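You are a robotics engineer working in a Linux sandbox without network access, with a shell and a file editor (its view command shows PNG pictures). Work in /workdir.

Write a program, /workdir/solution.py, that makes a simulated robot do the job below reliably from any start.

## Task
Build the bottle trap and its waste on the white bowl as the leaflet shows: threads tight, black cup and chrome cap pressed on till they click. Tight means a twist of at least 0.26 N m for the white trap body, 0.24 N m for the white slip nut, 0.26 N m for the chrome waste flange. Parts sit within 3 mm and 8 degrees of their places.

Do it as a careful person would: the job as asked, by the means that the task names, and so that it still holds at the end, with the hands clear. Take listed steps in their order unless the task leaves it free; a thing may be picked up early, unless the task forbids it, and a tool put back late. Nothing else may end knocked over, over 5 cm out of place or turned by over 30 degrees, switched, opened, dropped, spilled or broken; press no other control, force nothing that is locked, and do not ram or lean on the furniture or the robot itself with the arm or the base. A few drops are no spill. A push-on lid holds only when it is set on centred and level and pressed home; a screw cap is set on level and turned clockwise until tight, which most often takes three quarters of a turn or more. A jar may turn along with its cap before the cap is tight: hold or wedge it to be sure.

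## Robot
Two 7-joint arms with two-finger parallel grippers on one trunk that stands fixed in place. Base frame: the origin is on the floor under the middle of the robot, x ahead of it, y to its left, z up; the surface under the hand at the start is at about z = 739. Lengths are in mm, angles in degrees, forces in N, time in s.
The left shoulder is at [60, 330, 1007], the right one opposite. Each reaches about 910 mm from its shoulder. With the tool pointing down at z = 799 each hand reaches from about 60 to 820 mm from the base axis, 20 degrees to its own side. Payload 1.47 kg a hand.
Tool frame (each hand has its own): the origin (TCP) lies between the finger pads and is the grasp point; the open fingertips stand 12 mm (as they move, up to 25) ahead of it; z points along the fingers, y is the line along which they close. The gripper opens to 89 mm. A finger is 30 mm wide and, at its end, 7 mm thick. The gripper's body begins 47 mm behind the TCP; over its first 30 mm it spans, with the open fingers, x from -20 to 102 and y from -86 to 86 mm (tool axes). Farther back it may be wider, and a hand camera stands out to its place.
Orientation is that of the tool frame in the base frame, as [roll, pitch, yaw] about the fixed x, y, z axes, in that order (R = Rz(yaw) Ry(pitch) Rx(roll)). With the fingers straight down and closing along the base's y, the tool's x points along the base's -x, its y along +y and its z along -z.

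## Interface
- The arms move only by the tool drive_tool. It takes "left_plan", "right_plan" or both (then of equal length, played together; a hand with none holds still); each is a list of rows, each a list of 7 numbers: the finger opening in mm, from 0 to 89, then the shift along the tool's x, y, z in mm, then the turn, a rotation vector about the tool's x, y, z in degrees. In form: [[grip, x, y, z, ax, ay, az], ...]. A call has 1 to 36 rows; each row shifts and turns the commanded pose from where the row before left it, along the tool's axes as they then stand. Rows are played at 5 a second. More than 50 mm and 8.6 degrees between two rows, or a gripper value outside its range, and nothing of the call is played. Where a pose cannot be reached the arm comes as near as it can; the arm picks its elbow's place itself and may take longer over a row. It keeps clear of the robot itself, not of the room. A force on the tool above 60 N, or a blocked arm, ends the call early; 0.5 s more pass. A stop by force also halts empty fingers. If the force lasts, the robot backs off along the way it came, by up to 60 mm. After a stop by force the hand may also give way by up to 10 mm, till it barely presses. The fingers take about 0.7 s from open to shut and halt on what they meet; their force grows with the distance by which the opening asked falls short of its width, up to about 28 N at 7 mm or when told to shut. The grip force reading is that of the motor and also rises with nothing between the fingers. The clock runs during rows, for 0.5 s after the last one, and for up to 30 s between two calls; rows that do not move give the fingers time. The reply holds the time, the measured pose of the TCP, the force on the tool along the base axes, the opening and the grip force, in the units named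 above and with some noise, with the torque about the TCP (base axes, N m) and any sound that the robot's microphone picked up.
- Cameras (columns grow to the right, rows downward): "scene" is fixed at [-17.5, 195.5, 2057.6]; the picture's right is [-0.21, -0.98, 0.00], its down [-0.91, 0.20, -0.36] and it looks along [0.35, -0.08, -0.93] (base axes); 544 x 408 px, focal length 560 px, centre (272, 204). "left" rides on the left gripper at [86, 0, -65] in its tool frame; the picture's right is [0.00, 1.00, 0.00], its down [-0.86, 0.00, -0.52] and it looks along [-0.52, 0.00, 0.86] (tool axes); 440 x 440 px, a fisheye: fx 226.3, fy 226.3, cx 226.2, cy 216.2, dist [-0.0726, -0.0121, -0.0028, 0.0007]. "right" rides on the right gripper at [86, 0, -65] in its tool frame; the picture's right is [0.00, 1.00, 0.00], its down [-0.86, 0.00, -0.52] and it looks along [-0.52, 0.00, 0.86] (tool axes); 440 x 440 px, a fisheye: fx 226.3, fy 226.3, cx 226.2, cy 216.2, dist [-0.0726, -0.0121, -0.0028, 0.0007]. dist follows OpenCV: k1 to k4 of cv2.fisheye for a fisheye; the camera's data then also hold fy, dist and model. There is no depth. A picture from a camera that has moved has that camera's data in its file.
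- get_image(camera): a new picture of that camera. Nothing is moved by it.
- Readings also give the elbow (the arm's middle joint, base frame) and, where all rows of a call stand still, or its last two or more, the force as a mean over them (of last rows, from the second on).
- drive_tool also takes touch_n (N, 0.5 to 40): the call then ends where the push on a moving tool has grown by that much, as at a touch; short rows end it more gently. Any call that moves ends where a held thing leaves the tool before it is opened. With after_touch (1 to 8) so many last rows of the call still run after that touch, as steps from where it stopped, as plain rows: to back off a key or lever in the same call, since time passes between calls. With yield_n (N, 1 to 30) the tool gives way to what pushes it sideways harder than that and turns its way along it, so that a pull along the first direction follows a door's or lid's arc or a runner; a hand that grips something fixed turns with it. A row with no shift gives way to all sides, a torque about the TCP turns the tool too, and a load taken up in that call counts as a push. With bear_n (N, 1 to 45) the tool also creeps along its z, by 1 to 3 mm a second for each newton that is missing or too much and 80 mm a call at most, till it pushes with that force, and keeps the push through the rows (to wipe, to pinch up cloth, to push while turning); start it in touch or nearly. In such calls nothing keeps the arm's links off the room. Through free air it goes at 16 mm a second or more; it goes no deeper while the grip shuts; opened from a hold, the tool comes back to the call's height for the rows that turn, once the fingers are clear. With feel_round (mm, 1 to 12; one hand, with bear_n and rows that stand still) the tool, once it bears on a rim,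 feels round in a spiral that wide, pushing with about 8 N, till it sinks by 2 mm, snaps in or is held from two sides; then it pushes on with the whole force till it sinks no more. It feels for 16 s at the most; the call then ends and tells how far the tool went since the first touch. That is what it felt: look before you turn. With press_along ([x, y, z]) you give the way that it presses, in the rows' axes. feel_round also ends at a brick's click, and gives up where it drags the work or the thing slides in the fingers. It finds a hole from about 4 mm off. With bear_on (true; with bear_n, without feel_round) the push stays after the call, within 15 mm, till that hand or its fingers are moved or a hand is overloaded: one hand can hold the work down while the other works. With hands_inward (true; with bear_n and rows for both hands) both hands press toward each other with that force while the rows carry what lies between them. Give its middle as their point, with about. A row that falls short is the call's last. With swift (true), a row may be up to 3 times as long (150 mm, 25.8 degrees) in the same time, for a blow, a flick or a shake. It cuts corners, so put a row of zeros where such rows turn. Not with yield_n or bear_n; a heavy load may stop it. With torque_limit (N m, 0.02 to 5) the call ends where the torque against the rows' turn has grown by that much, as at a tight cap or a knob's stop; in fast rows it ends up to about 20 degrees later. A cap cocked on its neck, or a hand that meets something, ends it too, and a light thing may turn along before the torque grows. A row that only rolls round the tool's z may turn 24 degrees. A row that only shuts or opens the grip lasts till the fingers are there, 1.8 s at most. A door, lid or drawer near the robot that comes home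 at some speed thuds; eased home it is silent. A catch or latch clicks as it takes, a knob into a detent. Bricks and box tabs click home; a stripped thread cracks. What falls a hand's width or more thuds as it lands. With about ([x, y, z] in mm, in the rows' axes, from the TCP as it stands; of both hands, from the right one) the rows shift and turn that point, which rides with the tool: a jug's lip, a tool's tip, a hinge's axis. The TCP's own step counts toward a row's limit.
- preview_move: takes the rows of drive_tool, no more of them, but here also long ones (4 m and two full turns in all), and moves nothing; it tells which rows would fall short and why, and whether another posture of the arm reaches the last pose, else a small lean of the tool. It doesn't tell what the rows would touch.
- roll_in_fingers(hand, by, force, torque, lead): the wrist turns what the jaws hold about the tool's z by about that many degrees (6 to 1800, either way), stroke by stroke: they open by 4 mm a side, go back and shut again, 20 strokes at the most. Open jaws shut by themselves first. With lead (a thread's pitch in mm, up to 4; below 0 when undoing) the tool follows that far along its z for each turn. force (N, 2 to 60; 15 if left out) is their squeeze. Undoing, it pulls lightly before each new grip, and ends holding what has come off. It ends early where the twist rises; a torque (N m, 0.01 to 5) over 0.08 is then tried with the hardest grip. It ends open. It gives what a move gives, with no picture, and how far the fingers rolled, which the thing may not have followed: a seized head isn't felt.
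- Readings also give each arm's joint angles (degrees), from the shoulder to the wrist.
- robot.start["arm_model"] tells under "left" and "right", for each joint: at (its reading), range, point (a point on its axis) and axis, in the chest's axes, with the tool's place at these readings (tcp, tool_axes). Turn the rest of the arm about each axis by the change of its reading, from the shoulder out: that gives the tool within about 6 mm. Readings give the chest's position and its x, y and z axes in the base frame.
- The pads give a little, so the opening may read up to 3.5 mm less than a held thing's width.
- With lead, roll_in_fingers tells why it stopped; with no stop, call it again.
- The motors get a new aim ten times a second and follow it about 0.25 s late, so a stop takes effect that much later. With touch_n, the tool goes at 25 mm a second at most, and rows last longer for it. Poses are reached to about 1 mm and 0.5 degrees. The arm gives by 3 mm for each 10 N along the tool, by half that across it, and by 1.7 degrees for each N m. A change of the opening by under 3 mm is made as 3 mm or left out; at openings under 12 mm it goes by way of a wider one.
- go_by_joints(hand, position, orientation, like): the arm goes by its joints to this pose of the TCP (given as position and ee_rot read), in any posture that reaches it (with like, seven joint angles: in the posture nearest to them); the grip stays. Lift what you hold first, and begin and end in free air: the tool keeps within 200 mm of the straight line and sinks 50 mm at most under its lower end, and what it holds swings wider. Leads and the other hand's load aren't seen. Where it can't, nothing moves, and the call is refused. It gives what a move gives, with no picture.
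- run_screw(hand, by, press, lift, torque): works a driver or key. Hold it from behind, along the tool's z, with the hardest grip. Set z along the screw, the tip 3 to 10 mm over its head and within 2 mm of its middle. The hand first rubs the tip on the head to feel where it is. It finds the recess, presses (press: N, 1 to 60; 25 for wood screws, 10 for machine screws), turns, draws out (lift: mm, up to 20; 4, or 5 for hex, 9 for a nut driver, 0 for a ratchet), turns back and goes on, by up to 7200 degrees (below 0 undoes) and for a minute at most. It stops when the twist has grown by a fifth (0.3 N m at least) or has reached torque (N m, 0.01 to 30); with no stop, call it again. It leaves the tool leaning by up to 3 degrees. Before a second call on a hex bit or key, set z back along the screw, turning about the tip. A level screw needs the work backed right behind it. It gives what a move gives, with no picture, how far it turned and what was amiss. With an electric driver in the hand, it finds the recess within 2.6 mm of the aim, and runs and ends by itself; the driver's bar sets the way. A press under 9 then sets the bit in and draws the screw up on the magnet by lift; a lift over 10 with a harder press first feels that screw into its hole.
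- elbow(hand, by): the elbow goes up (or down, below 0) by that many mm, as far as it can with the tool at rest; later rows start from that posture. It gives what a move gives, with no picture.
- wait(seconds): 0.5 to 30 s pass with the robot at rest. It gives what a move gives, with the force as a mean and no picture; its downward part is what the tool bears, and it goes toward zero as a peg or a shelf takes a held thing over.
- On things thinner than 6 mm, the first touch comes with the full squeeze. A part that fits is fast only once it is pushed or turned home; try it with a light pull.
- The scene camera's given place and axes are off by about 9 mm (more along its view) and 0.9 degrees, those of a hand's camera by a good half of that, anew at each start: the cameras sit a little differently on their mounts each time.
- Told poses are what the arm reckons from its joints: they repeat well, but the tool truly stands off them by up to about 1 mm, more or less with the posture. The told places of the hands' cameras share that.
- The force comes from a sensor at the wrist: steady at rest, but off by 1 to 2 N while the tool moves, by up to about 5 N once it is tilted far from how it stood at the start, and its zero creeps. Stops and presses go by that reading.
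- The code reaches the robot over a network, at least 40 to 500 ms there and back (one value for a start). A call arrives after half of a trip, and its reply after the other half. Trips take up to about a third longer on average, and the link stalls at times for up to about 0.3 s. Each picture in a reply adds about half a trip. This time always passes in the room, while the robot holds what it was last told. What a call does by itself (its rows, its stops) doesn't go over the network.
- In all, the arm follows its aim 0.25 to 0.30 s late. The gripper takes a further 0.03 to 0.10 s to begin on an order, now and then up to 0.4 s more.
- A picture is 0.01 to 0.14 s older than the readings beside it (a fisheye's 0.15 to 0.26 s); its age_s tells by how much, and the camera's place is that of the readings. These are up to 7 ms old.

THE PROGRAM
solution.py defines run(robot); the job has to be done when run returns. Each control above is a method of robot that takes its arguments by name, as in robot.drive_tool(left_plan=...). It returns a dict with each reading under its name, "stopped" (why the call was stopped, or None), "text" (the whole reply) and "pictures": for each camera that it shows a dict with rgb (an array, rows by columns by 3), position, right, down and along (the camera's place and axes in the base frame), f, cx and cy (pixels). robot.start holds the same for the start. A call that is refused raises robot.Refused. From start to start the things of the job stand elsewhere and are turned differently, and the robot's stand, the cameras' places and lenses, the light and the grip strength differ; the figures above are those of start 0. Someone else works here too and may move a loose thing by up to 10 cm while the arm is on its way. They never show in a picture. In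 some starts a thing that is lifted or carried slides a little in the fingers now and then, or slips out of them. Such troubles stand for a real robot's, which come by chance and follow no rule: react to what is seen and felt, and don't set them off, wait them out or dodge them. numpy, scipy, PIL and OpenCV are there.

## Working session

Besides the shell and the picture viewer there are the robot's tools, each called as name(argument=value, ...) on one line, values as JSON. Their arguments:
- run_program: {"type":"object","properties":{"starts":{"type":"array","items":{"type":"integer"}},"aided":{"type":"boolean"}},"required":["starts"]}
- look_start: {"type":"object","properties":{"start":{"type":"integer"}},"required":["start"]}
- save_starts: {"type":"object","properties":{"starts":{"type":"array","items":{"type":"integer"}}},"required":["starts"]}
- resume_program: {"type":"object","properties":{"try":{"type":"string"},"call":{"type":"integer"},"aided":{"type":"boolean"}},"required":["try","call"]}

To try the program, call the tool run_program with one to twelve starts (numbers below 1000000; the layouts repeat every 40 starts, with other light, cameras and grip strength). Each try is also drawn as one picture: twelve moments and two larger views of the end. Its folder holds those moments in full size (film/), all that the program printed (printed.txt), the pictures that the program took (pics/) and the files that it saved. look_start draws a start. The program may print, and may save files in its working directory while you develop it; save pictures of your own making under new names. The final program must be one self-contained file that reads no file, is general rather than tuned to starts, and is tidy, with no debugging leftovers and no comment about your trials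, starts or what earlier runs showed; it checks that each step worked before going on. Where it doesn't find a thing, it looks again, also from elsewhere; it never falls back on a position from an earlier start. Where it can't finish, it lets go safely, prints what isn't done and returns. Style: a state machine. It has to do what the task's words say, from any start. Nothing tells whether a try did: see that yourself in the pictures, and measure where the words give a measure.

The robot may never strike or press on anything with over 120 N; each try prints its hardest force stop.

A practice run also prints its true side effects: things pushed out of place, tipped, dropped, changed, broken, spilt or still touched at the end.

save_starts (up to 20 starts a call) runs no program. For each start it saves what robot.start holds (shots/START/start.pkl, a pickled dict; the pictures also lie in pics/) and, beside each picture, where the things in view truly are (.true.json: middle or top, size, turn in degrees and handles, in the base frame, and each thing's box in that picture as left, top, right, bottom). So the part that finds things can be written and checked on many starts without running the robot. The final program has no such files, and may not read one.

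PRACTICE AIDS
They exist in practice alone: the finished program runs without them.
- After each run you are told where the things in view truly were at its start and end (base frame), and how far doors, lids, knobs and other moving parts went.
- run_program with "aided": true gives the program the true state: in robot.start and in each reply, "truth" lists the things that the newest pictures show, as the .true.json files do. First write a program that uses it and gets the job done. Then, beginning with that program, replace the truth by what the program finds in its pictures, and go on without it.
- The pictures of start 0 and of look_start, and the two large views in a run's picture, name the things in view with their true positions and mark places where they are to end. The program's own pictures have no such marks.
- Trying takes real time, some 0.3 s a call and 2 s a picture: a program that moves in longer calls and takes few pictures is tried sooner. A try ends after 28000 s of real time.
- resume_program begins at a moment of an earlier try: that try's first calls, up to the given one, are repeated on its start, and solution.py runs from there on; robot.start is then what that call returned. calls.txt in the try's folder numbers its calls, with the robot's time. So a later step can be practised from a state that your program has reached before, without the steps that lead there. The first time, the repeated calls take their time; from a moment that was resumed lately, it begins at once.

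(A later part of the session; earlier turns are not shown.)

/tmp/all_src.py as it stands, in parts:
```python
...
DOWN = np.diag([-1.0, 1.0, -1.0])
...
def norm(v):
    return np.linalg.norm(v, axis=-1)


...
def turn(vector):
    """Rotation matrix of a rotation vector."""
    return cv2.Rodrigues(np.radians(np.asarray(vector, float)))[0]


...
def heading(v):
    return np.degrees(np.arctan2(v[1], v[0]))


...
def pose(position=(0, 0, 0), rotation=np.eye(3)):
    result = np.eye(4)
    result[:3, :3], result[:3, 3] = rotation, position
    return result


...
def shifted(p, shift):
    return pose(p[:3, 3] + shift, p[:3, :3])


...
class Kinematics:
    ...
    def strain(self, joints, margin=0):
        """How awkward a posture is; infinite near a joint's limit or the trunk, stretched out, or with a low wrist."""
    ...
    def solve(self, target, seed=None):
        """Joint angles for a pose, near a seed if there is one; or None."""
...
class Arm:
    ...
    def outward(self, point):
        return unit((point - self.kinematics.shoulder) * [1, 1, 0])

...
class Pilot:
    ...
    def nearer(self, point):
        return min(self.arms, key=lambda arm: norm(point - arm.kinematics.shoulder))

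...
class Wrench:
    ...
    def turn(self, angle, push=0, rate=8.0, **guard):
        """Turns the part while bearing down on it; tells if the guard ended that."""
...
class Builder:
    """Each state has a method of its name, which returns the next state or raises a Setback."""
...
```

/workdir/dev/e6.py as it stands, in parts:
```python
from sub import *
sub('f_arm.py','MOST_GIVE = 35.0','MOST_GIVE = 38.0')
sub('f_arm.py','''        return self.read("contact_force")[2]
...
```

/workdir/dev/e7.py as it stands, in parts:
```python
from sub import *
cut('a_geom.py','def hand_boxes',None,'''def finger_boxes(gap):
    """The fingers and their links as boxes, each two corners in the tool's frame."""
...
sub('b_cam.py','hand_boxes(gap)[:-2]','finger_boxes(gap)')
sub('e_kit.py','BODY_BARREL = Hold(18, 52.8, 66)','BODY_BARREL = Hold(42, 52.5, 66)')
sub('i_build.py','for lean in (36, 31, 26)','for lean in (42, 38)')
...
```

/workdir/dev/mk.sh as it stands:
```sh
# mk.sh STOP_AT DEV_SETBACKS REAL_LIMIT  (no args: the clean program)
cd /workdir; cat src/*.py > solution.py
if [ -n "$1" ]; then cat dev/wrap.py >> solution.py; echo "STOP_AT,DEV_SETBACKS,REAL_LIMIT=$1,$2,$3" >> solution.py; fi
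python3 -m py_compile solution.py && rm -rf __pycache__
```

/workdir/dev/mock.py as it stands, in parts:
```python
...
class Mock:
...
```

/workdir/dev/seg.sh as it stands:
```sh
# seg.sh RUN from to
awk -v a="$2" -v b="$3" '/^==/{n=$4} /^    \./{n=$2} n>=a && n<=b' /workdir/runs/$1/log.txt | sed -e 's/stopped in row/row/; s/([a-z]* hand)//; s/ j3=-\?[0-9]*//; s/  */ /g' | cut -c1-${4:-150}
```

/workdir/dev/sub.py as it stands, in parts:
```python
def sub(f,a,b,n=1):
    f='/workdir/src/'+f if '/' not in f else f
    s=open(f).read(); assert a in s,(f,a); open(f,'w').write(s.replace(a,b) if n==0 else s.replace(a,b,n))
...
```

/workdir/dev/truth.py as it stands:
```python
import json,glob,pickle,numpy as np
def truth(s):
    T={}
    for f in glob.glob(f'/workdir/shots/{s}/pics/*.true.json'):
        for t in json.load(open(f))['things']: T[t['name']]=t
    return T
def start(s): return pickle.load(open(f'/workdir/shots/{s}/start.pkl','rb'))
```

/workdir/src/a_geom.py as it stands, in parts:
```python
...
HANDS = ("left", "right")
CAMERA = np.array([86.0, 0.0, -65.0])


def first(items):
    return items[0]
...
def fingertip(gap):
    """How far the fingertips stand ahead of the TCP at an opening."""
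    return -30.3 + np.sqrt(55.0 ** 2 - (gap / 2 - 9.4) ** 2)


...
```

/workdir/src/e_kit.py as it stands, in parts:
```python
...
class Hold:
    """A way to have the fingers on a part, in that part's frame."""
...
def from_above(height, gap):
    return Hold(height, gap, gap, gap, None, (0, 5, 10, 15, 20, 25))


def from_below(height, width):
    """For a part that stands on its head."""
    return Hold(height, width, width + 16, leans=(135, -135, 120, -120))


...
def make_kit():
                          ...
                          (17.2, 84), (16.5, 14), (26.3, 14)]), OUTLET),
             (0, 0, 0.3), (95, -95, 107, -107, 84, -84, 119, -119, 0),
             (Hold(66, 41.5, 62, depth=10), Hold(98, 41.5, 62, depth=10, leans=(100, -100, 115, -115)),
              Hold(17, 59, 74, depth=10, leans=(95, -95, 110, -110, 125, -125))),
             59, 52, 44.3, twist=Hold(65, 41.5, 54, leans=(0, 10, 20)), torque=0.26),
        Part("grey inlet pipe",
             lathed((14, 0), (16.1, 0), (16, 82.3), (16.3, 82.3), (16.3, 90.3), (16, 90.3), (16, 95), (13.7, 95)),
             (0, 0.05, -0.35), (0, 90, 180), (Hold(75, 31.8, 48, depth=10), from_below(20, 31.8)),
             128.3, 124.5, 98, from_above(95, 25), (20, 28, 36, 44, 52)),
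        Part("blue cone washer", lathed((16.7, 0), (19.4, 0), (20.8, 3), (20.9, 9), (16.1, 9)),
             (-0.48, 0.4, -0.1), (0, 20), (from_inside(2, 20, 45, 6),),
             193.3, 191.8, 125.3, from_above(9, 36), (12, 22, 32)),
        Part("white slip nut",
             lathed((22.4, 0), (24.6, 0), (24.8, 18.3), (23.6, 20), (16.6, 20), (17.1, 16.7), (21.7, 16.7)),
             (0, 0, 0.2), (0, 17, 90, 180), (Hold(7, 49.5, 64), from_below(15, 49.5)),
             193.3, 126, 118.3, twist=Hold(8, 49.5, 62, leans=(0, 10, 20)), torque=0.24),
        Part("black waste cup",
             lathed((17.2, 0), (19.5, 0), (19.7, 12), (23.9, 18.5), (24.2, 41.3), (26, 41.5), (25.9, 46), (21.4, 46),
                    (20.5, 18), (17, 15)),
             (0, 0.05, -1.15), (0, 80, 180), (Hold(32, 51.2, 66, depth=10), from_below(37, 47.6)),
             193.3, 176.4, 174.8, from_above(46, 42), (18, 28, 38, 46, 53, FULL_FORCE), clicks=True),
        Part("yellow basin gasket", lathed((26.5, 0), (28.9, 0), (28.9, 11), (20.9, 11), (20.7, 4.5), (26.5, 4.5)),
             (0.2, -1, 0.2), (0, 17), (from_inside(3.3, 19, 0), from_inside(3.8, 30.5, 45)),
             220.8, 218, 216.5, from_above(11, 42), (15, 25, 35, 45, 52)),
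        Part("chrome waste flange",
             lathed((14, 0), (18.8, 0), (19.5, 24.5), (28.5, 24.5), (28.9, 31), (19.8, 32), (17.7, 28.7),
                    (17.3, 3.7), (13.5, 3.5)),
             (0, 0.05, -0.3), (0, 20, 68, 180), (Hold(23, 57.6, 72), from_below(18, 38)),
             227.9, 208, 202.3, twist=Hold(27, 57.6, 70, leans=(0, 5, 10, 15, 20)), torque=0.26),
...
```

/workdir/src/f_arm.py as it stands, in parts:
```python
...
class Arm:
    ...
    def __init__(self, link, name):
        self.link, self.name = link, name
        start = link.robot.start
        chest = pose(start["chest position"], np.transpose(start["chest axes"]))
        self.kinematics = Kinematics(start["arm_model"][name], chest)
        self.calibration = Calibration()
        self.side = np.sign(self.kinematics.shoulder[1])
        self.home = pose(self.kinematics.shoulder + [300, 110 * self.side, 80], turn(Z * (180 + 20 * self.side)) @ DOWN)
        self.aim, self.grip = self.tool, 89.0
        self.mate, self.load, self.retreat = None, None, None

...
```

```bash
cd /workdir; for r in 032_start30 032_start35; do grep -n "^==" runs/$r/log.txt | grep pipe | head; done; a=$(grep "== set_on pipe" runs/032_start30/log.txt | head -1 | awk '{print $4}'); sh dev/seg.sh 032_start30 $a $((a+40)) 170
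```

```text
251:== locate pipe 265 568s real 1271
256:== grasp pipe 271 579s real 1282
268:== set_on pipe 280 594s real 1300
282:== press pipe 291 612s real 1334
298:== recover pipe 306 642s real 1429
301:== inspect pipe 308 646s real 1437
311:== press pipe 314 654s real 1447
316:== recover pipe 318 667s real 1457
318:== inspect pipe 319 669s real 1459
328:== choose pipe 325 678s real 1469
304:== locate pipe 307 540s real 1147
309:== grasp pipe 313 551s real 1158
321:== set_on pipe 322 564s real 1175
335:== press pipe 333 579s real 1207
348:== recover pipe 345 603s real 1280
350:== inspect pipe 346 605s real 1289
360:== choose pipe 352 612s real 1308
361:== survey pipe 352 612s real 1308
386:== choose pipe 392 661s real 1390
387:== locate pipe 392 661s real 1390
== set_on pipe 280 594s real 1300
 . 281 596s r go<approach 3 [ 628.4 -235.7 971.8] F [ 0.6 -0.3 -0.5] Tz 0.01 g 31.9 
 . 282 598s r go<approach J [ 563.3 -40.9 1009.4] F [ 1.1 -0.3 -0.4] Tz 0.01 g 31.9 dq1
 . 283 600s r go<approach 2 [563.8 -41.5 989.8] F [ 0.9 -0.1 -0.1] Tz 0.02 g 31.9 
 fit see_load pipe 0.84 moved [ 0.1 -0.2 -0. ] true [564.0, -42.0, 937.0] z144 yaw176 t0 err [-0.3 0.4 1.1] t0.4 yaw45
 fit see_load pipe 0.85 moved [ 0.2 -0.3 -0.1] true [564.0, -42.0, 937.0] z144 yaw176 t0 err [-0.4 0.3 1.1] t0.5 yaw45
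 fit see_load pipe 0.85 moved [ 0.2 -0.3 -0. ] true [564.0, -42.0, 937.0] z144 yaw176 t0 err [-0.4 0.3 1.1] t0.5 yaw45
 support 0.71 [ 0.2 -0.1 -0. ] true [568.0, -28.0, 831.0] z43 yaw74 t0 err [0.5 0.2 1.5] t0.0 yaw72 bowl yaw164 t0 body yaw74
 . 286 603s r set_on<run 3 [564.3 -41.2 977.4] F [ 0.7 0.1 -0.1] Tz 0.01 g 31.9 
 . 287 606s r lower<set_on 5 [564.8 -40.7 969.7] F [1. 0.1 0.6] Tz 0.01 g 31.9 row 5 : TOUCH
 . 288 607s r bear<set_on 3 [564.5 -41. 968.7] F [ 2. 0.1 10.5] Tz 0.02 g 31.9 
 . 289 609s r bear<set_on 3 [564.2 -40.8 968.8] F [ 1.1 -0.1 0.4] Tz 0.01 g 31.9 
 . 290 610s r set_grip<let_go 1 [564.2 -40.8 968.7] F [ 1. -0.1 -0.1] Tz 0.01 g 48.0 
 . 291 612s r back_out<let_go 3 [ 564.1 -40.9 1004.5] F [ 0.9 -0.3 -0.3] Tz 0.01 g 48.0 
== press pipe 291 612s real 1334
 . 292 614s r set_grip<go 1 [ 564.2 -40.9 1004.4] F [ 0.8 0. -0.1] Tz 0.00 g 24.8 
 . 293 615s r go<approach 1 [ 563.7 -41.5 1017.6] F [ 1.2 -0.1 0.2] Tz 0.01 g 24.8 
 . 295 618s r press_home<press 1 [ 563.8 -41.7 1013.3] F [1. 0. 0.2] Tz 0.01 g 24.8 
 . 296 622s r press_home<press 27 [564.2 -41.2 989.1] F [ 0.6 -0.2 0.9] Tz 0.01 g 24.8 row 15 : TOUCH
 . 297 623s r bear<press_home 4 [562.6 -42. 984.3] F [ 1.8 -0.2 11.2] Tz 0.01 g 25.1 
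 . 298 625s r bear<press_home 2 [562.6 -42.2 979.4] F [ 0.7 -0.4 11.4] Tz 0.01 g 25.1 
 . 299 626s r bear<press_home 2 [562.8 -41.8 975.5] F [ 0.3 -0.1 13.6] Tz 0.00 g 25.1 
 . 300 629s r bear<press_home 3 [562.7 -42.2 969.1] F [ 1.1 -0.5 18.7] Tz 0.06 g 26.4 
 . 301 630s r bear<press_home 4 [563.4 -42.1 969.4] F [-0.3 -2.4 31.6] Tz 0.02 g 23.2 
 . 302 632s r bear<press_home 2 [563.9 -43.6 962.5] F [ 1.7 -1.9 30. ] Tz 0.01 g 22.9 
 . 303 634s r bear<press_home 4 [559.1 -46.2 934.7] F [ 3.1 -1.4 10.9] Tz 0.03 g 63.5 
 . 304 637s r bear<press_home 7 [561.6 -45.2 918.4] F [ 1.2 -2.1 7.6] Tz -0.01 g 62.9 row 7 : the held thing left the tool
 . 305 640s r bear<press_home 6 [559.8 -41.8 913.8] F [ 1.1 0.1 24.4] Tz -0.02 g 62.9 
 . 306 642s r bear<press_home 6 [564.8 -38.2 918.6] F [ 0.6 -2.7 4.3] Tz -0.05 g 35.3 row 6 : the arm was blocked
PRESS: the right arm didn't get there: row 6 : the arm was blocked; the commanded pose is now the measured one
== recover pipe 306 642s real 1429
 . 307 644s r back_out<recover 8 [563.5 -37.2 966.6] F [ 0.8 0. -0.9] Tz 0.01 g 31.3 row 5 : the held thing left the tool
 . 308 646s r back_out<recover 4 [ 564.6 -38.2 1017.5] F [ 0.9 -0.4 -0.3] Tz 0.01 g 31.3 
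== inspect pipe 308 646s real 1437
 . 309 648s r go<look_at J [ 563.6 -41.8 1043.9] F [ 1. 0. -0.5] Tz 0.02 g 31.3 dq0
 . 312 653s r go<look_at J [ 563.6 -41.3 1043.9] F [ 1.1 -0.3 -0.2] Tz 0.01 g 31.3 dq3
 fit find_on_stack pipe 0.51 moved [-1.6 0.3 -1.2] true [562.0, -24.0, 908.0] z114 yaw-178 t1 err [ 3.8 -16.8 -17.7] t3.9 yaw0
 fit find_on_stack pipe 0.51 moved [-1.8 -0.2 -0.7] true [562.0, -24.0, 908.0] z114 yaw-178 t1 err [ 3.7 -17.1 -11.2] t4.1 yaw-0
 fit find_on_stack pipe 0.49 moved [-1.1 0.5 -1.2] true [562.0, -24.0, 908.0] z114 yaw-178 t1 err [ 3.7 -17. -5.6] t3.3 yaw0
 fit find_on_stack pipe 0.44 moved [ 0.1 -0.1 -1.1] true [562.0, -24.0, 908.0] z114 yaw-178 t1 err [ 3.6 -17.1 0.6] t1.6 yaw-0
 fit find_on_stack pipe 0.44 moved [ 0.2 -0.3 -0.7] true [562.0, -24.0, 908.0] z114 yaw-178 t1 err [ 3.4 -17.4 6.9] t1.3 yaw-0
 fit find_on_stack pipe 0.43 moved [0.1 1.1 5. ] true [562.0, -24.0, 908.0] z114 yaw-178 t1 err [ 3.3 -16.3 18.6] t1.4 yaw0
 fit find_on_stack pipe 0.45 moved [0.3 1.1 3.2] true [562.0, -24.0, 908.0] z114 yaw-178 t1 err [ 3.4 -16.5 22.8] t1.3 yaw0
== press pipe 314 654s real 1447
 . 315 658s r go<approach J [ 564.2 -41.7 1018.4] F [1.3 0. 0. ] Tz 0.02 g 31.3 dq0
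 . 317 660s r press_home<press 1 [ 563.1 -41.3 1012.8] F [ 0.8 -0.2 0. ] Tz 0.02 g 31.3 
 . 318 667s r press_home<press 27 [563.7 -40.9 954.5] F [ 0.9 -0.4 0.1] Tz 0.02 g 31.3 
PRESS: the fingers didn't meet the grey inlet pipe
== recover pipe 318 667s real 1457
 . 319 669s r back_out<recover 5 [ 563.5 -41.2 1017.5] F [ 1. -0.3 -0.6] Tz 0.02 g 31.3 
== inspect pipe 319 669s real 1459
 . 320 671s r go<look_at J [563.7 -41.1 993.3] F [ 0.9 -0.4 -0.4] Tz 0.02 g 31.3 dq1
```

```bash
cd /workdir; a=$(grep "== set_on pipe" runs/032_start35/log.txt | head -1 | awk '{print $4}'); sh dev/seg.sh 032_start35 $a $((a+40)) 170; cd dev; cat pr.py; python3 pr.py '03[12]*' pipe cup | cut -c1-220
```

```text
== set_on pipe 322 564s real 1175
 . 323 566s l go<approach 3 [453.3 140.1 967.1] F [ 0. -0.4 0.6] Tz -0.01 g 31.2 
 . 324 568s l go<approach J [ 680.2 32.2 1011.9] F [ 0.5 -0.6 0.3] Tz 0.02 g 31.2 dq2
 . 325 569s l go<approach 2 [680.3 32.5 992.3] F [ 0.4 -0.3 0.2] Tz 0.00 g 31.2 
 fit see_load pipe 0.77 moved [0.2 0. 0. ] true [684.0, 30.0, 938.0] z144 yaw-41 t0 err [-0.1 0.2 0.4] t0.4 yaw45
 fit see_load pipe 0.79 moved [ 0. 0.3 -2. ] true [684.0, 30.0, 938.0] z144 yaw-41 t0 err [-0.5 0.5 -1.6] t0.3 yaw45
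 fit see_load pipe 0.72 moved [ 4.6 -2.8 -1.8] true [684.0, 30.0, 938.0] z144 yaw-41 t0 err [ 1.5 -1. -1.6] t3.7 yaw45
 support 0.83 [ 0.2 0.3 -0. ] true [684.0, 16.0, 831.0] z43 yaw-90 t0 err [ 0.4 -0. 1. ] t0.0 yaw-90 bowl yaw115 t0 body yaw-90
 . 328 572s l set_on<run 3 [679.8 32.2 979.2] F [ 0.3 -0.5 0.3] Tz 0.01 g 31.2 
 . 329 574s l lower<set_on 5 [680.7 31.9 971.9] F [0. 0. 4.4] Tz 0.00 g 31.2 
 . 330 575s l bear<set_on 3 [680.6 31.9 971.7] F [-0.5 0.1 12.6] Tz 0.00 g 31.2 
 . 331 576s l bear<set_on 4 [680.5 31.9 971.7] F [ 0.7 -0.6 1.1] Tz 0.00 g 31.2 
 . 332 577s l set_grip<let_go 1 [680.4 31.9 971.7] F [ 0.9 -0.4 0.3] Tz 0.00 g 47.7 
 . 333 579s l back_out<let_go 3 [ 679.8 32.3 1007.4] F [ 0.3 -0.5 0.4] Tz 0.01 g 47.7 
== press pipe 333 579s real 1207
 . 334 581s l set_grip<go 1 [ 679.9 32.2 1007.6] F [ 0.3 -0.4 0.4] Tz 0.01 g 24.3 
 . 335 582s l go<approach J [ 689.9 27. 1020.4] F [ 0.6 -0.5 0.4] Tz 0.00 g 24.3 dq1
 . 337 584s l press_home<press 1 [ 689.6 27. 1016. ] F [ 0.4 -0.4 0.7] Tz 0.00 g 24.3 
 . 338 588s l press_home<press 27 [689.3 27. 992.4] F [ 0.8 -0.4 1.3] Tz 0.00 g 24.9 row 15 : TOUCH
 . 339 590s l bear<press_home 5 [689.5 27.4 990.2] F [ 0.8 -1. 15.5] Tz 0.01 g 25.2 
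 . 340 591s l bear<press_home 3 [689.8 27. 988.6] F [ 0.4 0.1 22.4] Tz 0.01 g 25.5 
 . 341 593s l bear<press_home 3 [689.6 28.7 981.3] F [ 1.6 1.3 24.4] Tz -0.05 g 24.0 
 . 342 595s l bear<press_home 4 [690.6 28.2 969.4] F [ 0.2 -0.1 4.3] Tz -0.01 g 21.3 row 4 : the held thing left the tool
 . 343 598s l bear<press_home 7 [687.3 24.9 963. ] F [ 2.9 -3.5 21.9] Tz -0.14 g 30.0 
 . 344 600s l bear<press_home 5 [689.6 30.3 944.6] F [ 5.1 1. 21.7] Tz -0.03 g 32.7 
 . 345 603s l bear<press_home 5 [692.6 29.4 940.4] F [ 1.5 -0.7 1.8] Tz 0.00 g 34.5 row 5 : the arm was blocked
PRESS: the left arm didn't get there: row 5 : the arm was blocked; the commanded pose is now the measured one
== recover pipe 345 603s real 1280
 . 346 605s l back_out<recover 6 [ 692.9 29.2 1018.7] F [ 0.2 -0.5 -0.4] Tz 0.02 g 34.5 
== inspect pipe 346 605s real 1289
 . 347 607s l go<look_at J [ 659.9 41.9 1039.8] F [ 0.2 -0.5 -0.4] Tz 0.02 g 34.5 dq1
 . 350 611s l go<look_at J [ 659.7 42. 1039.5] F [ 0.4 -0.6 -0.4] Tz 0.02 g 34.5 dq2
 fit find_on_stack pipe 0.31 moved [1.6 0.2 0.2] true [664.0, 17.0, 997.0] z198 yaw50 t23 err [ 20.3 13.8 -105.6] t2.3 yaw0
 fit find_on_stack pipe 0.35 moved [ 1.5 -0.8 2.6] true [664.0, 17.0, 997.0] z198 yaw50 t23 err [ 19.8 12.1 -97.2] t2.5 yaw-0
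 fit find_on_stack pipe 0.36 moved [ 1.3 -0.3 2.8] true [664.0, 17.0, 997.0] z198 yaw50 t23 err [ 19.9 12.5 -91. ] t2.2 yaw-0
 fit find_on_stack pipe 0.37 moved [ 1.3 -0.4 3. ] true [664.0, 17.0, 997.0] z198 yaw50 t23 err [ 20.4 13.1 -84.8] t1.7 yaw0
 fit find_on_stack pipe 0.41 moved [ 1. -0.2 1.6] true [664.0, 17.0, 997.0] z198 yaw50 t23 err [ 20.1 13.6 -80.2] t1.8 yaw0
 fit find_on_stack pipe 0.45 moved [-1.5 0.2 1.5] true [664.0, 17.0, 997.0] z198 yaw50 t23 err [ 19. 13.7 -74.2] t0.6 yaw-0
 fit find_on_stack pipe 0.45 moved [-1.5 0.7 -3.1] true [664.0, 17.0, 997.0] z198 yaw50 t23 err [ 19.1 14. -72.8] t0.4 yaw-0
== choose pipe 352 612s real 1308
== survey pipe 352 612s real 1308
 . 353 614s l set_grip<go 1 [ 659.5 41.8 1039.5] F [ 0.3 -0.6 -0.6] Tz 0.01 g 34.5 
 . 354 617s l go<look_down J [504.9 110.7 922.4] F [-2.8 0.6 30.6] Tz -0.04 g 32.7 dq3
 . 357 620s l go<look_down J [630.6 115.6 913. ] F [ 0.4 -0.5 -0.9] Tz -0.01 g 30.3 dq4 stopped : the held thing left the tool
 . 358 622s l go<look_down J [647.5 118.3 901. ] F [ 0.5 -0.3 0.4] Tz 0.00 g 30.3 dq0
 . 361 625s l go<look_down J [634.3 239.2 900.7] F [ 0.5 -0.7 0.7] Tz 0.02 g 30.3 dq0
import re,glob,sys,collections
import numpy as np
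out=collections.defaultdict(list)
for f in sorted(glob.glob('/workdir/runs/'+sys.argv[1]+'/log.txt')):
    L=open(f).read().split('\n'); cur=None
    for l in L+['== x x']:
        if l.startswith('=='):
            if cur and cur[1]:
                g=np.array([x[1] for x in cur[1]]); F=np.array([x[0] for x in cur[1]])
                out[cur[0]].append('%s:F%.0f g%+.1f/%+.1f %s%s'%(f.split('/')[-2].replace('_start','.')[1:],F.max(),g.min()-g[0],g.max()-g[0],cur[2],cur[3]))
            w=l.split(); cur=[w[2],[],'',''] if w[1]=='press' else None
        elif cur:
            m=re.search(r'press_home.* F \[([^\]]*)\].* g ([\d.]+)',l)
            if m:
                cur[1].append((float(m[1].split()[2]),float(m[2])))
                if 'left the tool' in l: cur[3]+='L'
                if 'limit' in l: cur[3]+='!'
                if 'blocked' in l: cur[3]+='B'
            if 'pressed' in l: cur[2]=l.split()[2]
for k,v in out.items():
    if len(sys.argv)<3 or k in sys.argv[2:]: print(k,' | '.join(v)); print()
pipe 31.10:F24 g+0.0/+1.1 -0.0 | 31.14:F39 g-2.4/+4.0 0.3L | 31.19:F23 g+0.0/+0.4 -0.0 | 31.21:F31 g-3.4/+0.4 -0.1 | 31.25:F32 g-1.3/+0.7 0.7L | 31.26:F24 g+0.0/+0.8 -0.1 | 31.27:F22 g+0.0/+0.8 0.4 | 31.28:F23 g+0.0/+0.7

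cup 31.10:F24 g-0.4/+1.1 0.2L | 31.14:F16 g+0.0/+1.2 0.0 | 31.25:F15 g+0.0/+0.7 0.3 | 31.26:F15 g+0.0/+0.7 0.1 | 31.27:F14 g+0.0/+0.9 0.7 | 31.30:F36 g-3.5/+6.8 -2.1L | 31.30:F16 g+0.0/+1.3 0.5 | 31.38:F16 g+0.0/+1.2 0.3
```

```bash
cd /workdir/dev; cat sub.py; cat > /tmp/ed.py <<'EOF'
from sub import *
sub('e_kit.py','''def from_below(height, width):''','''def with_palm(height):
    """A rim that is too thin for the fingertips is pressed by the gripper's body, between the open fingers."""
    depth = PALM + fingertip(WIDEST)
    return Hold(height - depth, WIDEST, WIDEST, WIDEST, depth, (0, 4, 8))


def from_below(height, width):''')
sub('e_kit.py','from_above(95, 25)','with_palm(95)')
sub('e_kit.py','from_above(46, 42)','with_palm(46)')
sub('a_geom.py','''CAMERA = np.array([86.0, 0.0, -65.0])
''','''CAMERA = np.array([86.0, 0.0, -65.0])
PALM = 47.0
WIDEST = 89.0
''')
sub('f_arm.py','self.tool, 89.0','self.tool, WIDEST')
EOF
PYTHONPATH=. python3 /tmp/ed.py; cd ..; grep -h "== press \(cup\|pipe\)" runs/031_start30/log.txt runs/031_start28/log.txt runs/031_start14/log.txt runs/032_start28/log.txt runs/031_start10/log.txt; sh dev/mk.sh 12 2 1500; cd dev; python3 rs.py 032_start30:291 032_start35:333; cat >> ../solution.py <<'EOF'
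def EXPERIMENT(B,rec):
    global STOP_AT
    STOP_AT=len(B.bench.stack)+1
EOF
```

```text
def sub(f,a,b,n=1):
    f='/workdir/src/'+f if '/' not in f else f
    s=open(f).read(); assert a in s,(f,a); open(f,'w').write(s.replace(a,b) if n==0 else s.replace(a,b,n))
def cut(f,a,b,new):
    "replaces from a up to (not including) b"
    f='/workdir/src/'+f
    s=open(f).read(); i=s.index(a); j=s.index(b,i+1) if b else len(s); open(f,'w').write(s[:i]+new+s[j:])
== press pipe 290 608s real 1470
== press pipe 311 645s real 1608
== press cup 591 1200s real 3244
== press cup 609 1232s real 3341
== press pipe 301 537s real 1372
== press pipe 300 552s real 1381
== press cup 481 893s real 2330
== press pipe 311 544s real 1193
== press cup 517 908s real 2133
== press pipe 292 506s real 1222
== press cup 468 805s real 2043
032_start30 press 612.1
032_start35 press 578.7
```

resume_program(try="032_start30", call=291, aided=true)

```text
start 30: the program ran to its end; ended at 652 s after 20 calls; force stops 0; side effects: none; picture: runs/033_start30/film.png
truly, at the start (base frame, mm): green bowl seal middle [614.0, -157.0, 750.0], turned 172.0 degrees; grey inlet pipe middle [629.0, -234.0, 793.0], turned 131.0 degrees; blue cone washer middle [445.0, 207.0, 750.0], turned -119.0 degrees; yellow basin gasket middle [369.0, -134.0, 751.0], turned -55.0 degrees; teal hair catcher middle [415.0, -221.0, 767.0], turned -96.0 degrees; white trap body middle [602.0, 194.0, 770.0], turned -84.0 degrees; white slip nut middle [419.0, -12.0, 755.0], turned 14.0 degrees; black waste cup middle [634.0, 51.0, 768.0], turned 83.0 degrees; chrome waste flange middle [492.0, -168.0, 761.0], turned -145.0 degrees; chrome waste cap middle [513.0, -267.0, 755.0], turned 77.0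 degrees; white trap bowl middle [563.0, -39.0, 773.0], turned -96.0 degrees; trap parts board middle [519.0, -35.0, 749.0], turned -96.0 degrees; trap leaflet middle [790.0, -134.0, 869.0], turned -98.0 degrees
truly, at the end (base frame, mm): green bowl seal middle [564.0, -41.0, 800.0], turned 124.0 degrees; grey inlet pipe middle [564.0, -41.0, 891.0], turned 176.0 degrees; blue cone washer middle [446.0, 205.0, 750.0], turned -119.0 degrees; yellow basin gasket middle [370.0, -136.0, 751.0], turned -55.0 degrees; teal hair catcher middle [415.0, -223.0, 767.0], turned -96.0 degrees; white trap body middle [568.0, -28.0, 831.0], turned 74.0 degrees; white slip nut middle [420.0, -14.0, 755.0], turned 14.0 degrees; black waste cup middle [635.0, 48.0, 768.0], turned 83.0 degrees; chrome waste flange middle [493.0, -170.0, 761.0], turned -145.0 degrees; chrome waste cap middle [513.0, -269.0, 755.0], turned 77.0 degrees; white trap bowl middle [564.0, -41.0, 773.0], turned 164.0 degrees; trap parts board middle [519.0, -37.0, 749.0], turned -96.0 degrees; trap leaflet middle [790.0, -134.0, 869.0], turned -98.0 degrees
stop at built 3 t=651 real=82
```

resume_program(try="032_start35", call=333, aided=true)

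```text
start 35: the program ran to its end; ended at 614 s after 19 calls; force stops 0; side effects: none; picture: runs/034_start35/film.png
truly, at the start (base frame, mm): green bowl seal middle [559.0, 120.0, 750.0], turned -68.0 degrees; grey inlet pipe middle [454.0, 135.0, 784.0], turned -86.0 degrees; blue cone washer middle [482.0, 222.0, 750.0], turned -118.0 degrees; yellow basin gasket middle [558.0, -8.0, 751.0], turned 17.0 degrees; teal hair catcher middle [583.0, -225.0, 767.0], turned -137.0 degrees; white trap body middle [730.0, 268.0, 769.0], turned -86.0 degrees; white slip nut middle [679.0, 128.0, 755.0], turned -64.0 degrees; black waste cup middle [714.0, -48.0, 768.0], turned 21.0 degrees; chrome waste flange middle [628.0, -91.0, 761.0], turned -152.0 degrees; chrome waste cap middle [650.0, -238.0, 754.0], turned -86.0 degrees; trap parts board middle [640.0, 27.0, 749.0], turned -86.0 degrees; white trap bowl middle [685.0, 30.0, 773.0], turned -86.0 degrees
truly, at the end (base frame, mm): grey inlet pipe middle [684.0, 31.0, 892.0], turned -41.0 degrees; blue cone washer middle [482.0, 222.0, 750.0], turned -118.0 degrees; yellow basin gasket middle [559.0, -8.0, 751.0], turned 17.0 degrees; teal hair catcher middle [583.0, -225.0, 767.0], turned -137.0 degrees; white trap body middle [688.0, 16.0, 831.0], turned -80.0 degrees; white slip nut middle [679.0, 128.0, 755.0], turned -64.0 degrees; black waste cup middle [714.0, -48.0, 768.0], turned 21.0 degrees; chrome waste flange middle [628.0, -91.0, 761.0], turned -152.0 degrees; chrome waste cap middle [650.0, -238.0, 754.0], turned -86.0 degrees; white trap bowl middle [685.0, 30.0, 773.0], turned 126.0 degrees; trap parts board middle [640.0, 27.0, 749.0], turned -86.0 degrees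; trap leaflet middle [967.0, 42.0, 869.0], turned -79.0 degrees
stop at built 3 t=613 real=59
```

```bash
cd /workdir; sh dev/seg.sh 033_start30 290 340 170;  sh dev/seg.sh 034_start35 330 380 170
```

```text
== calibrate pipe 291 612s real 0
== press pipe 291 612s real 0
 . 292 614s r set_grip<go 1 [ 564.2 -40.5 1004.5] F [ 0.8 -0.1 -0.1] Tz 0.01 g 88.3 
 . 293 615s r go<approach 1 [ 563.6 -41.8 1005.8] F [ 0.9 -0.3 0.1] Tz 0.01 g 88.3 
 . 295 618s r press_home<press 1 [ 563.7 -41.9 1000. ] F [1.1 0. 0. ] Tz 0.01 g 88.3 
 . 296 626s r press_home<press 36 [564.1 -41.1 922.1] F [ 0.5 -0.2 0.2] Tz 0.01 g 88.3 
 . 297 628s r press_home<press 18 [564.2 -41.4 917.5] F [0.8 0.2 0.3] Tz 0.01 g 88.3 row 6 : TOUCH
 . 298 630s r bear<press_home 4 [562.7 -41.7 914.1] F [ 2.1 0.1 12.9] Tz 0.01 g 88.3 
 . 299 632s r bear<press_home 3 [562.7 -42. 908.2] F [ 1.7 0.2 14.9] Tz 0.01 g 88.3 
 . 300 633s r bear<press_home 2 [562.8 -41.7 902.5] F [ 1. -0.7 17.3] Tz 0.01 g 88.3 
 . 301 635s r bear<press_home 3 [562.4 -42.1 895.3] F [ 3.2 1.4 21.4] Tz 0.01 g 88.3 
 . 302 636s r bear<press_home 2 [562.9 -41.5 891.5] F [ 0.6 -0.5 26.5] Tz 0.01 g 88.3 
 . 303 638s r bear<press_home 3 [563.1 -41.5 891.4] F [-1.3 -2.2 38.2] Tz 0.01 g 88.3 
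 . 304 640s r bear<press_home 8 [563.2 -41.6 891.6] F [ 0.9 -0.6 0.7] Tz 0.01 g 88.3 
 . 305 643s r back_out<press_home 9 [ 563.6 -41.6 1005. ] F [ 1. 0. -0.2] Tz 0.01 g 88.3 
 pressed pipe 0.7 clicks 0
== check pipe 305 643s real 74
 . 306 645s r go<look_at J [563.5 -41.3 994.4] F [ 1.4 -0.2 -0.4] Tz 0.01 g 88.3 dq1
 . 309 650s r go<look_at J [564.1 -41.1 994.2] F [ 1.1 -0.2 -0.3] Tz 0.02 g 88.3 dq1
 fit find_on_stack pipe 0.88 moved [ 0.2 -0. -0.7] true [564.0, -41.0, 891.0] z97 yaw176 t0 err [ 0.1 0. -0. ] t0.3 yaw0
== choose pipe 311 651s real 82
RESULT stop at built 3 t=651 real=82 
== calibrate pipe 333 579s real 0
== press pipe 333 579s real 0
 . 334 581s l set_grip<go 1 [ 679.7 32. 1007. ] F [ 0.5 -0.5 0.3] Tz 0.01 g 88.8 
 . 335 583s l go<approach J [ 690.2 27.1 1007. ] F [ 0.7 -0.2 0.4] Tz 0.00 g 88.8 dq1
 . 337 585s l press_home<press 1 [ 689.6 26.5 1002.3] F [ 0.5 -0.5 0.2] Tz 0.00 g 88.8 
 . 338 593s l press_home<press 36 [689.9 26.5 923.9] F [ 0.5 -0.3 0.5] Tz -0.01 g 88.8 
 . 339 595s l press_home<press 18 [690.4 26.3 920.1] F [ 0.3 -0.5 1.1] Tz 0.00 g 88.8 row 5 : TOUCH
 . 340 596s l bear<press_home 5 [688.5 27.3 918.2] F [-1.1 0.2 16.9] Tz 0.00 g 88.8 
 . 341 598s l bear<press_home 3 [688.1 27.3 916.1] F [-2.1 0.4 22.9] Tz 0.02 g 88.8 
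 . 342 599s l bear<press_home 3 [687.9 27.6 912.1] F [-1. 0. 27.3] Tz 0.01 g 88.8 
 . 343 600s l bear<press_home 3 [686.4 29.3 901.1] F [-4.9 2.8 28. ] Tz -0.03 g 88.8 
 . 344 602s l bear<press_home 3 [686.6 29.2 893.7] F [-4.9 3.1 32. ] Tz 0.01 g 88.8 
 . 345 604s l bear<press_home 8 [689.9 27. 894.9] F [-0.3 -0.4 3. ] Tz 0.00 g 88.8 
 . 346 606s l back_out<press_home 9 [ 690. 26.5 1006.1] F [ 0.1 -0.4 0.5] Tz 0.00 g 88.8 
 pressed pipe 1.2 clicks 0
== check pipe 346 606s real 53
 . 347 608s l go<look_at J [671.2 36.3 992. ] F [ 0.4 -0.6 0.4] Tz 0.02 g 88.8 dq1
 . 350 612s l go<look_at J [671.3 36.7 992.2] F [ 0.2 -0.7 0.6] Tz 0.02 g 88.8 dq1
 fit find_on_stack pipe 0.87 moved [ 1.5 -0.5 1.1] true [684.0, 31.0, 892.0] z97 yaw-41 t3 err [-0.5 0. 0.3] t3.4 yaw0
== choose pipe 352 613s real 59
RESULT stop at built 3 t=613 real=59 
```

```bash
cd /workdir/dev; cat mock.py | head -80; cat allmock.sh; cat lib.py | head -30
```

```text
import lib
from lib import *
from truth import truth,start
import traceback
def true_pose(p,t,bench):
    c=np.array(t['centre']); sh=p.shape
    if 'body' in p.name:
        Rs=[turn(Z*t['yaw'])@turn(Y*10)@turn(X*t['tilt']*s) for s in (1,-1)]; R=Rs[(int(c[0])+int(os.environ.get("FLIP",0)))%2]
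        W=pose(c-R@[14,0,42],R)
    elif t['tilt']<3: return pose([c[0],c[1],t['foot_top_z'][0]])
    else:
        Ws=[pose(c-(R:=turn(Z*y)@turn(X*t['tilt']))@sh.middle,R) for y in range(0,360,10)]
        W=max(Ws,key=lambda W:(lambda s:(s[:,2]-bench.floor(s)).min())(apply(W,sh.skin)))
    s=apply(W,sh.skin); return shifted(W,-Z*min(0,(s[:,2]-bench.floor(s)).min()))
class Mock:
    class Refused(Exception): pass
    def __init__(s,n):
        s.start=start(n); s.r=dict(s.start); s.t=0; s.calls=0; s.pics=0; T=truth(n); s.T=T
        s.foot=np.array(T['white trap bowl']['centre'])-Z*28; b=T['trap parts board']
        s.board=pose([*b['centre'][:2],s.foot[2]],turn(Z*b['yaw'])); s.w=Bench(); s.w.board=s.board; s.w.half_size=np.array([319,149.]); s.w.level=s.foot[2]
        s.P={p.name:true_pose(p,T[p.name],s.w) for p in s.w.kit}
        l=T.get('trap leaflet') or dict(centre=apply(s.board,[0,300,0]),yaw=b['yaw'])
        g=np.mgrid[-222:223:12,0:340:12,0:1].reshape(3,-1).T
        s.leaf=apply(pose([*l['centre'][:2],s.foot[2]-9],turn(Z*l['yaw']))@pose([0,-96,0],turn(X*54)),g)
    def bind(s,B):
        s.B=B; s.aim={a.name:a.told_tool for a in B.pilot.arms}; s.A={a.name:a for a in B.pilot.arms}
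    def put(s,h,P,q,stop=None,F=0,tq=0):
        s.r=dict(s.r); s.calls+=1; s.t+=.7
        s.r.update({h+'_position':P[:3,3].tolist(),h+'_ee_rot':Rotation.from_matrix(P[:3,:3]).as_euler('xyz',degrees=True).tolist(),h+'_joint angles':q.tolist(),'stopped':stop,'text':'heard: snap' if F>25 else '',h+'_contact_force':[0,0,F],h+'_wrist_torque':[0,0,tq]}); return s.r
    def wait(s,seconds): s.t+=.7; s.calls+=1; return dict(s.r,stopped=None)
    def get_image(s,camera):
        s.pics+=1; s.calls+=1; P=s.A[camera].told_tool; p=dict(s.start['pictures'][camera]); R=P[:3,:3]
        p.update(position=apply(P,CAMERA),right=R@Y,down=R@[-.857,0,-.515],along=R@[-.515,0,.857]); return dict(text='',pictures={camera:p})
    def go_by_joints(s,hand,position,orientation,like):
        P=pose(position,Rotation.from_euler('xyz',orientation,degrees=True).as_matrix()); s.aim[hand]=P; s.t+=1+np.abs(like-s.A[hand].joints).max()/60; return s.put(hand,P,np.array(like))
    def depth(s,a,P):
        B=s.B; p=B.part; st=B.state
        if a is not B.arm: return 16-norm((apply(P,[-14,0,fingertip(43)-1])-s.foot)[:2]) if st=='screw' and p is B.body else -9
        if st=='set_on' and a.load: return s.foot[2]+p.rest-(P@a.load.in_tool)[2,3] if norm((P@a.load.in_tool)[:2,3]-s.foot[:2])<5 else -9
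        if st in('set_down','finish') and a.load: return s.foot[2]-apply(P@a.load.in_tool,p.shape.skin)[:,2].min()
        if st in('press','calibrate'):
            p=p or B.bowl; return s.foot[2]+p.home+p.shape.height-(apply(P,[-12,0,fingertip(a.gap)-3])[2]-3)
        return -9
    def drive_tool(s,left_plan=None,right_plan=None,touch_n=None,torque_limit=None,**kw):
        h='left' if left_plan else 'right'; a=s.A[h]; q=a.joints; stop=None; tq=0; ang=0
        assert len(left_plan or right_plan)<=36
        for row in left_plan or right_plan:
            assert norm(np.array(row[1:4]))<=50 and (norm(np.array(row[4:]))<=8.6 or (row[1:6]==[0]*5 and abs(row[6])<=24)),row
            old=s.aim[h]; s.aim[h]=P=old@pose(row[1:4],turn(row[4:])); s.t+=max(.2,norm(np.array(row[1:4]))/25*bool(touch_n)); g=row[0]
            k=a.kinematics; st=k.strain; k.strain=lambda j:0; q2=k.solve(P,q); del k.strain
            if q2 is None: print('  UNREACH',s.B.state,h,P[:3,3]); q2=q
            if np.any(q2<k.low) or np.any(q2>k.high): print('  LIMIT',s.B.state,q2)
            q=q2; ang+=wrap(heading(old[:3,1])-heading(P[:3,1]))
            if s.B.state=='screw' and a is s.B.arm and g==0 and not s.pointing: tq=.03+max(0,s.B.part.turned+ang-1130)*.05
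            if touch_n and s.depth(a,P)>0: stop='as was asked'; break
            if torque_limit and tq>torque_limit: stop='asked'; break
        d=max(0,s.depth(a,P)); P=shifted(P,Z*d*(1 if stop else .945))
        if stop: s.aim[h]=P; d=0
        if g==0 and s.r[h+'_finger_gap']>0:
            g=s.width.get(h,0)
        s.r[h+'_finger_gap']=g
        return s.put(h,P,q,stop,d*2.2,tq)
def main(n,verbose=False):
    M=Mock(n); M.pointing=False; L=vars(lib)
    L['find_bowl']=lambda *a:M.foot.copy(); L['guess_mount']=lambda *a:M.foot.copy(); L['fit_mount']=lambda *a:(.9,M.foot.copy())
    L['find_board']=lambda *a:M.board; L['find_leaflet']=lambda *a:M.leaf
    L['find_outlet']=lambda *a:(.9,heading(B.body.pose[:3,0])); L['find_parts']=lambda parts,*a:{p:M.P[p.name] if p.pose is None else p.pose for p in parts}
    L['refine']=L['rated_fit']=lambda p,v,g,*a,**k:(.9,g); L['fit_pose']=lambda p,v,g,*a,**k:(g,.9)
    B=Builder(M); M.bind(B); notes=[]; M.width={}
    def has(a,hold):
        if a.grip==0: M.width[a.name]=M.r[a.name+'_finger_gap']=a.link.readings[a.name+'_finger_gap']=hold.width
        return True
    Arm.has=has
    def route(room,starts,ends):
        starts,ends=list(starts),list(ends)
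        try: return Pilot._route(room,starts,ends)
        except Setback:
            if verbose:
                a=room.arm; print('ROUTE',B.state,'from',a.tool[:3,3],a.joints,'clear',room.clearance(a.tool,a.joints),'foot',M.foot)
                for n,l in (('start',starts),('end',ends)):
cd /workdir/dev; export OMP_NUM_THREADS=1
python3 mock.py $(seq 0 2 39) > /tmp/m1 2>&1 &
python3 mock.py $(seq 1 2 39) > /tmp/m2 2>&1; wait
cat /tmp/m1 /tmp/m2 | sort -n | sed -E 's/ (seal|pipe|nut|cup|gasket|flange|catcher|cap):[lr]0( |$)/ /g; s/ (seal|pipe|nut|cup|gasket|flange|catcher|cap):[lr]0( |$)/ /g; s/washer:[lr]45 //' | cut -c1-420
# loads the sources into one namespace
import glob,sys,pickle,time,os
_src=''.join(open(f).read() for f in sorted(glob.glob('/workdir/src/*.py')))
open('/tmp/all_src.py','w').write(_src)
exec(compile(_src,'/tmp/all_src.py','exec'))
np.set_printoptions(precision=2,suppress=True,linewidth=170)
cv2.setNumThreads(1)
def overlay(view,items,scale=4,half=60,hiders=()):
    c=view.project(apply(items[0][1],items[0][0].middle)); x0,y0=int(c[0])-half,int(c[1])-half
    M=np.array([[1/scale,0,x0],[0,1/scale,y0]])
    im=cv2.warpAffine(view.rgb,M,(2*half*scale,2*half*scale),flags=cv2.WARP_INVERSE_MAP|cv2.INTER_CUBIC)
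    im=(255*(im.clip(0,255)/255)**.75).astype(np.uint8)
    for sh,P in items:
        m=EdgeMatch(view,sh,inverse(view.camera)@P,2,hiders)
        if not m.count: continue
        for p,o in zip(m.pixels,m.outline):
            cv2.circle(im,(int(round((p[0]-x0)*scale)),int(round((p[1]-y0)*scale))),1,(255,0,0) if o else (0,255,255),-1)
    return im
def save(ims,cols,f='/workdir/dev/v.png'):
    ims=list(ims)
    while len(ims)%cols: ims.append(0*ims[0])
    cv2.imwrite(f,np.vstack([np.hstack(ims[i:i+cols]) for i in range(0,len(ims),cols)])[...,::-1])
```

```bash
cd /workdir/dev; sed -n 80,140p mock.py; cat > t24.py <<'EOF'
from mock import *
for n in range(40):
    M=Mock(n); B=Builder(M); arm=B.pilot.nearer(M.foot); o=arm.outward(M.foot); out=[]
    for lean in (0,2,4,8):
        best=-1
        for h in range(130,330,5):
            t=pose(M.foot+Z*h,turn(Z*heading(-o))@DOWN@turn(Y*lean)); t=shifted(t,o*47*np.sin(np.radians(lean)))
            q=arm.kinematics.solve(t)
            if q is not None and arm.kinematics.strain(q,4)<np.inf: best=h
        out.append(best)
    d=norm((M.foot-arm.kinematics.shoulder)[:2])
    if d>600: print(n,M.foot,'%.0f'%d,out)
EOF
OMP_NUM_THREADS=1 python3 t24.py
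```

```text
                for n,l in (('start',starts),('end',ends)):
                    for d,P,q in l[:8]: print('   ',n,d,P[:3,3],q)
            raise
    B.pilot._route=route
    ch=B.pilot.best
    def best(room,*a,**k):
        c,r=ch(room,*a,**k)
        if sys._getframe(1).f_code.co_name in('screw_body','plan_wedge'): notes.append('-' if r is None else 'W%.0f/%.1f/d%.0f'%(angle_between(r[:3,2],-Z),c,room.arm.side*wrap(heading(room.arm.outward(M.foot))-heading(r[:3,2]))))
        return c,r
    B.pilot.best=best
    for st in State:
        def w(name=st.name.lower(),f=getattr(B,st.name.lower())):
            if name=='choose' and len(B.bench.stack)>=int(os.environ.get('STOP',99)): B.bench.stack=B.bench.kit; return None
            B.state=name; t0=time.process_time(); c0=M.calls; s0=M.t
            if not B.arm.load: M.width={}
            try: r=f()
            except Setback as e:
                if verbose: traceback.print_exc(limit=-5)
                notes.append(f'!{name}({B.part and B.part.name.split()[-1]}): {e}'); raise
            finally:
                if verbose: print(name,B.part and B.part.name,B.arm.name,'cpu %.1f calls %d t %.0f'%(time.process_time()-t0,M.calls-c0,M.t-s0))
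            if name=='grasp': l=B.arm.load; notes.append('%s:%s%d%s'%(B.part.name.split()[-1],B.arm.name[0],angle_between(l.grasp[:3,2],-Z)*np.sign(l.grasp[2,0])+.01,'*' if r is State.SET_DOWN else ''))
            return r
        setattr(B,st.name.lower(),w)
    t0=time.process_time(); L['print']=lambda *a:None
    B.run()
    seen=[]; [seen.append(x) for x in notes if x not in seen]
    print(n,'OK' if not B.bench.loose else 'FAIL','cpu %.0f t %.0f calls %d pics %d'%(time.process_time()-t0,M.t,M.calls,M.pics),' '.join(seen),flush=True)
    return B,M
if __name__=='__main__':
    v='-v' in sys.argv
    for n in sys.argv[1:]:
        if n!='-v': main(int(n),v)
2 [602.   0. 759.] 634 [305, 320, 325, 325]
3 [670.  65. 752.] 665 [250, 270, 285, 320]
6 [640.  28. 751.] 654 [275, 295, 310, 325]
11 [630. -53. 747.] 634 [320, 325, 325, 325]
14 [611. -11. 754.] 637 [310, 325, 325, 325]
24 [658. -22. 758.] 673 [225, 245, 265, 300]
26 [608. -48. 739.] 616 [325, 325, 325, 325]
28 [673. -34. 745.] 681 [215, 240, 260, 295]
31 [660. -37. 751.] 668 [245, 265, 285, 315]
35 [685.  30. 745.] 693 [175, 200, 225, 270]
36 [578.  -1. 749.] 614 [325, 325, 325, 325]
```

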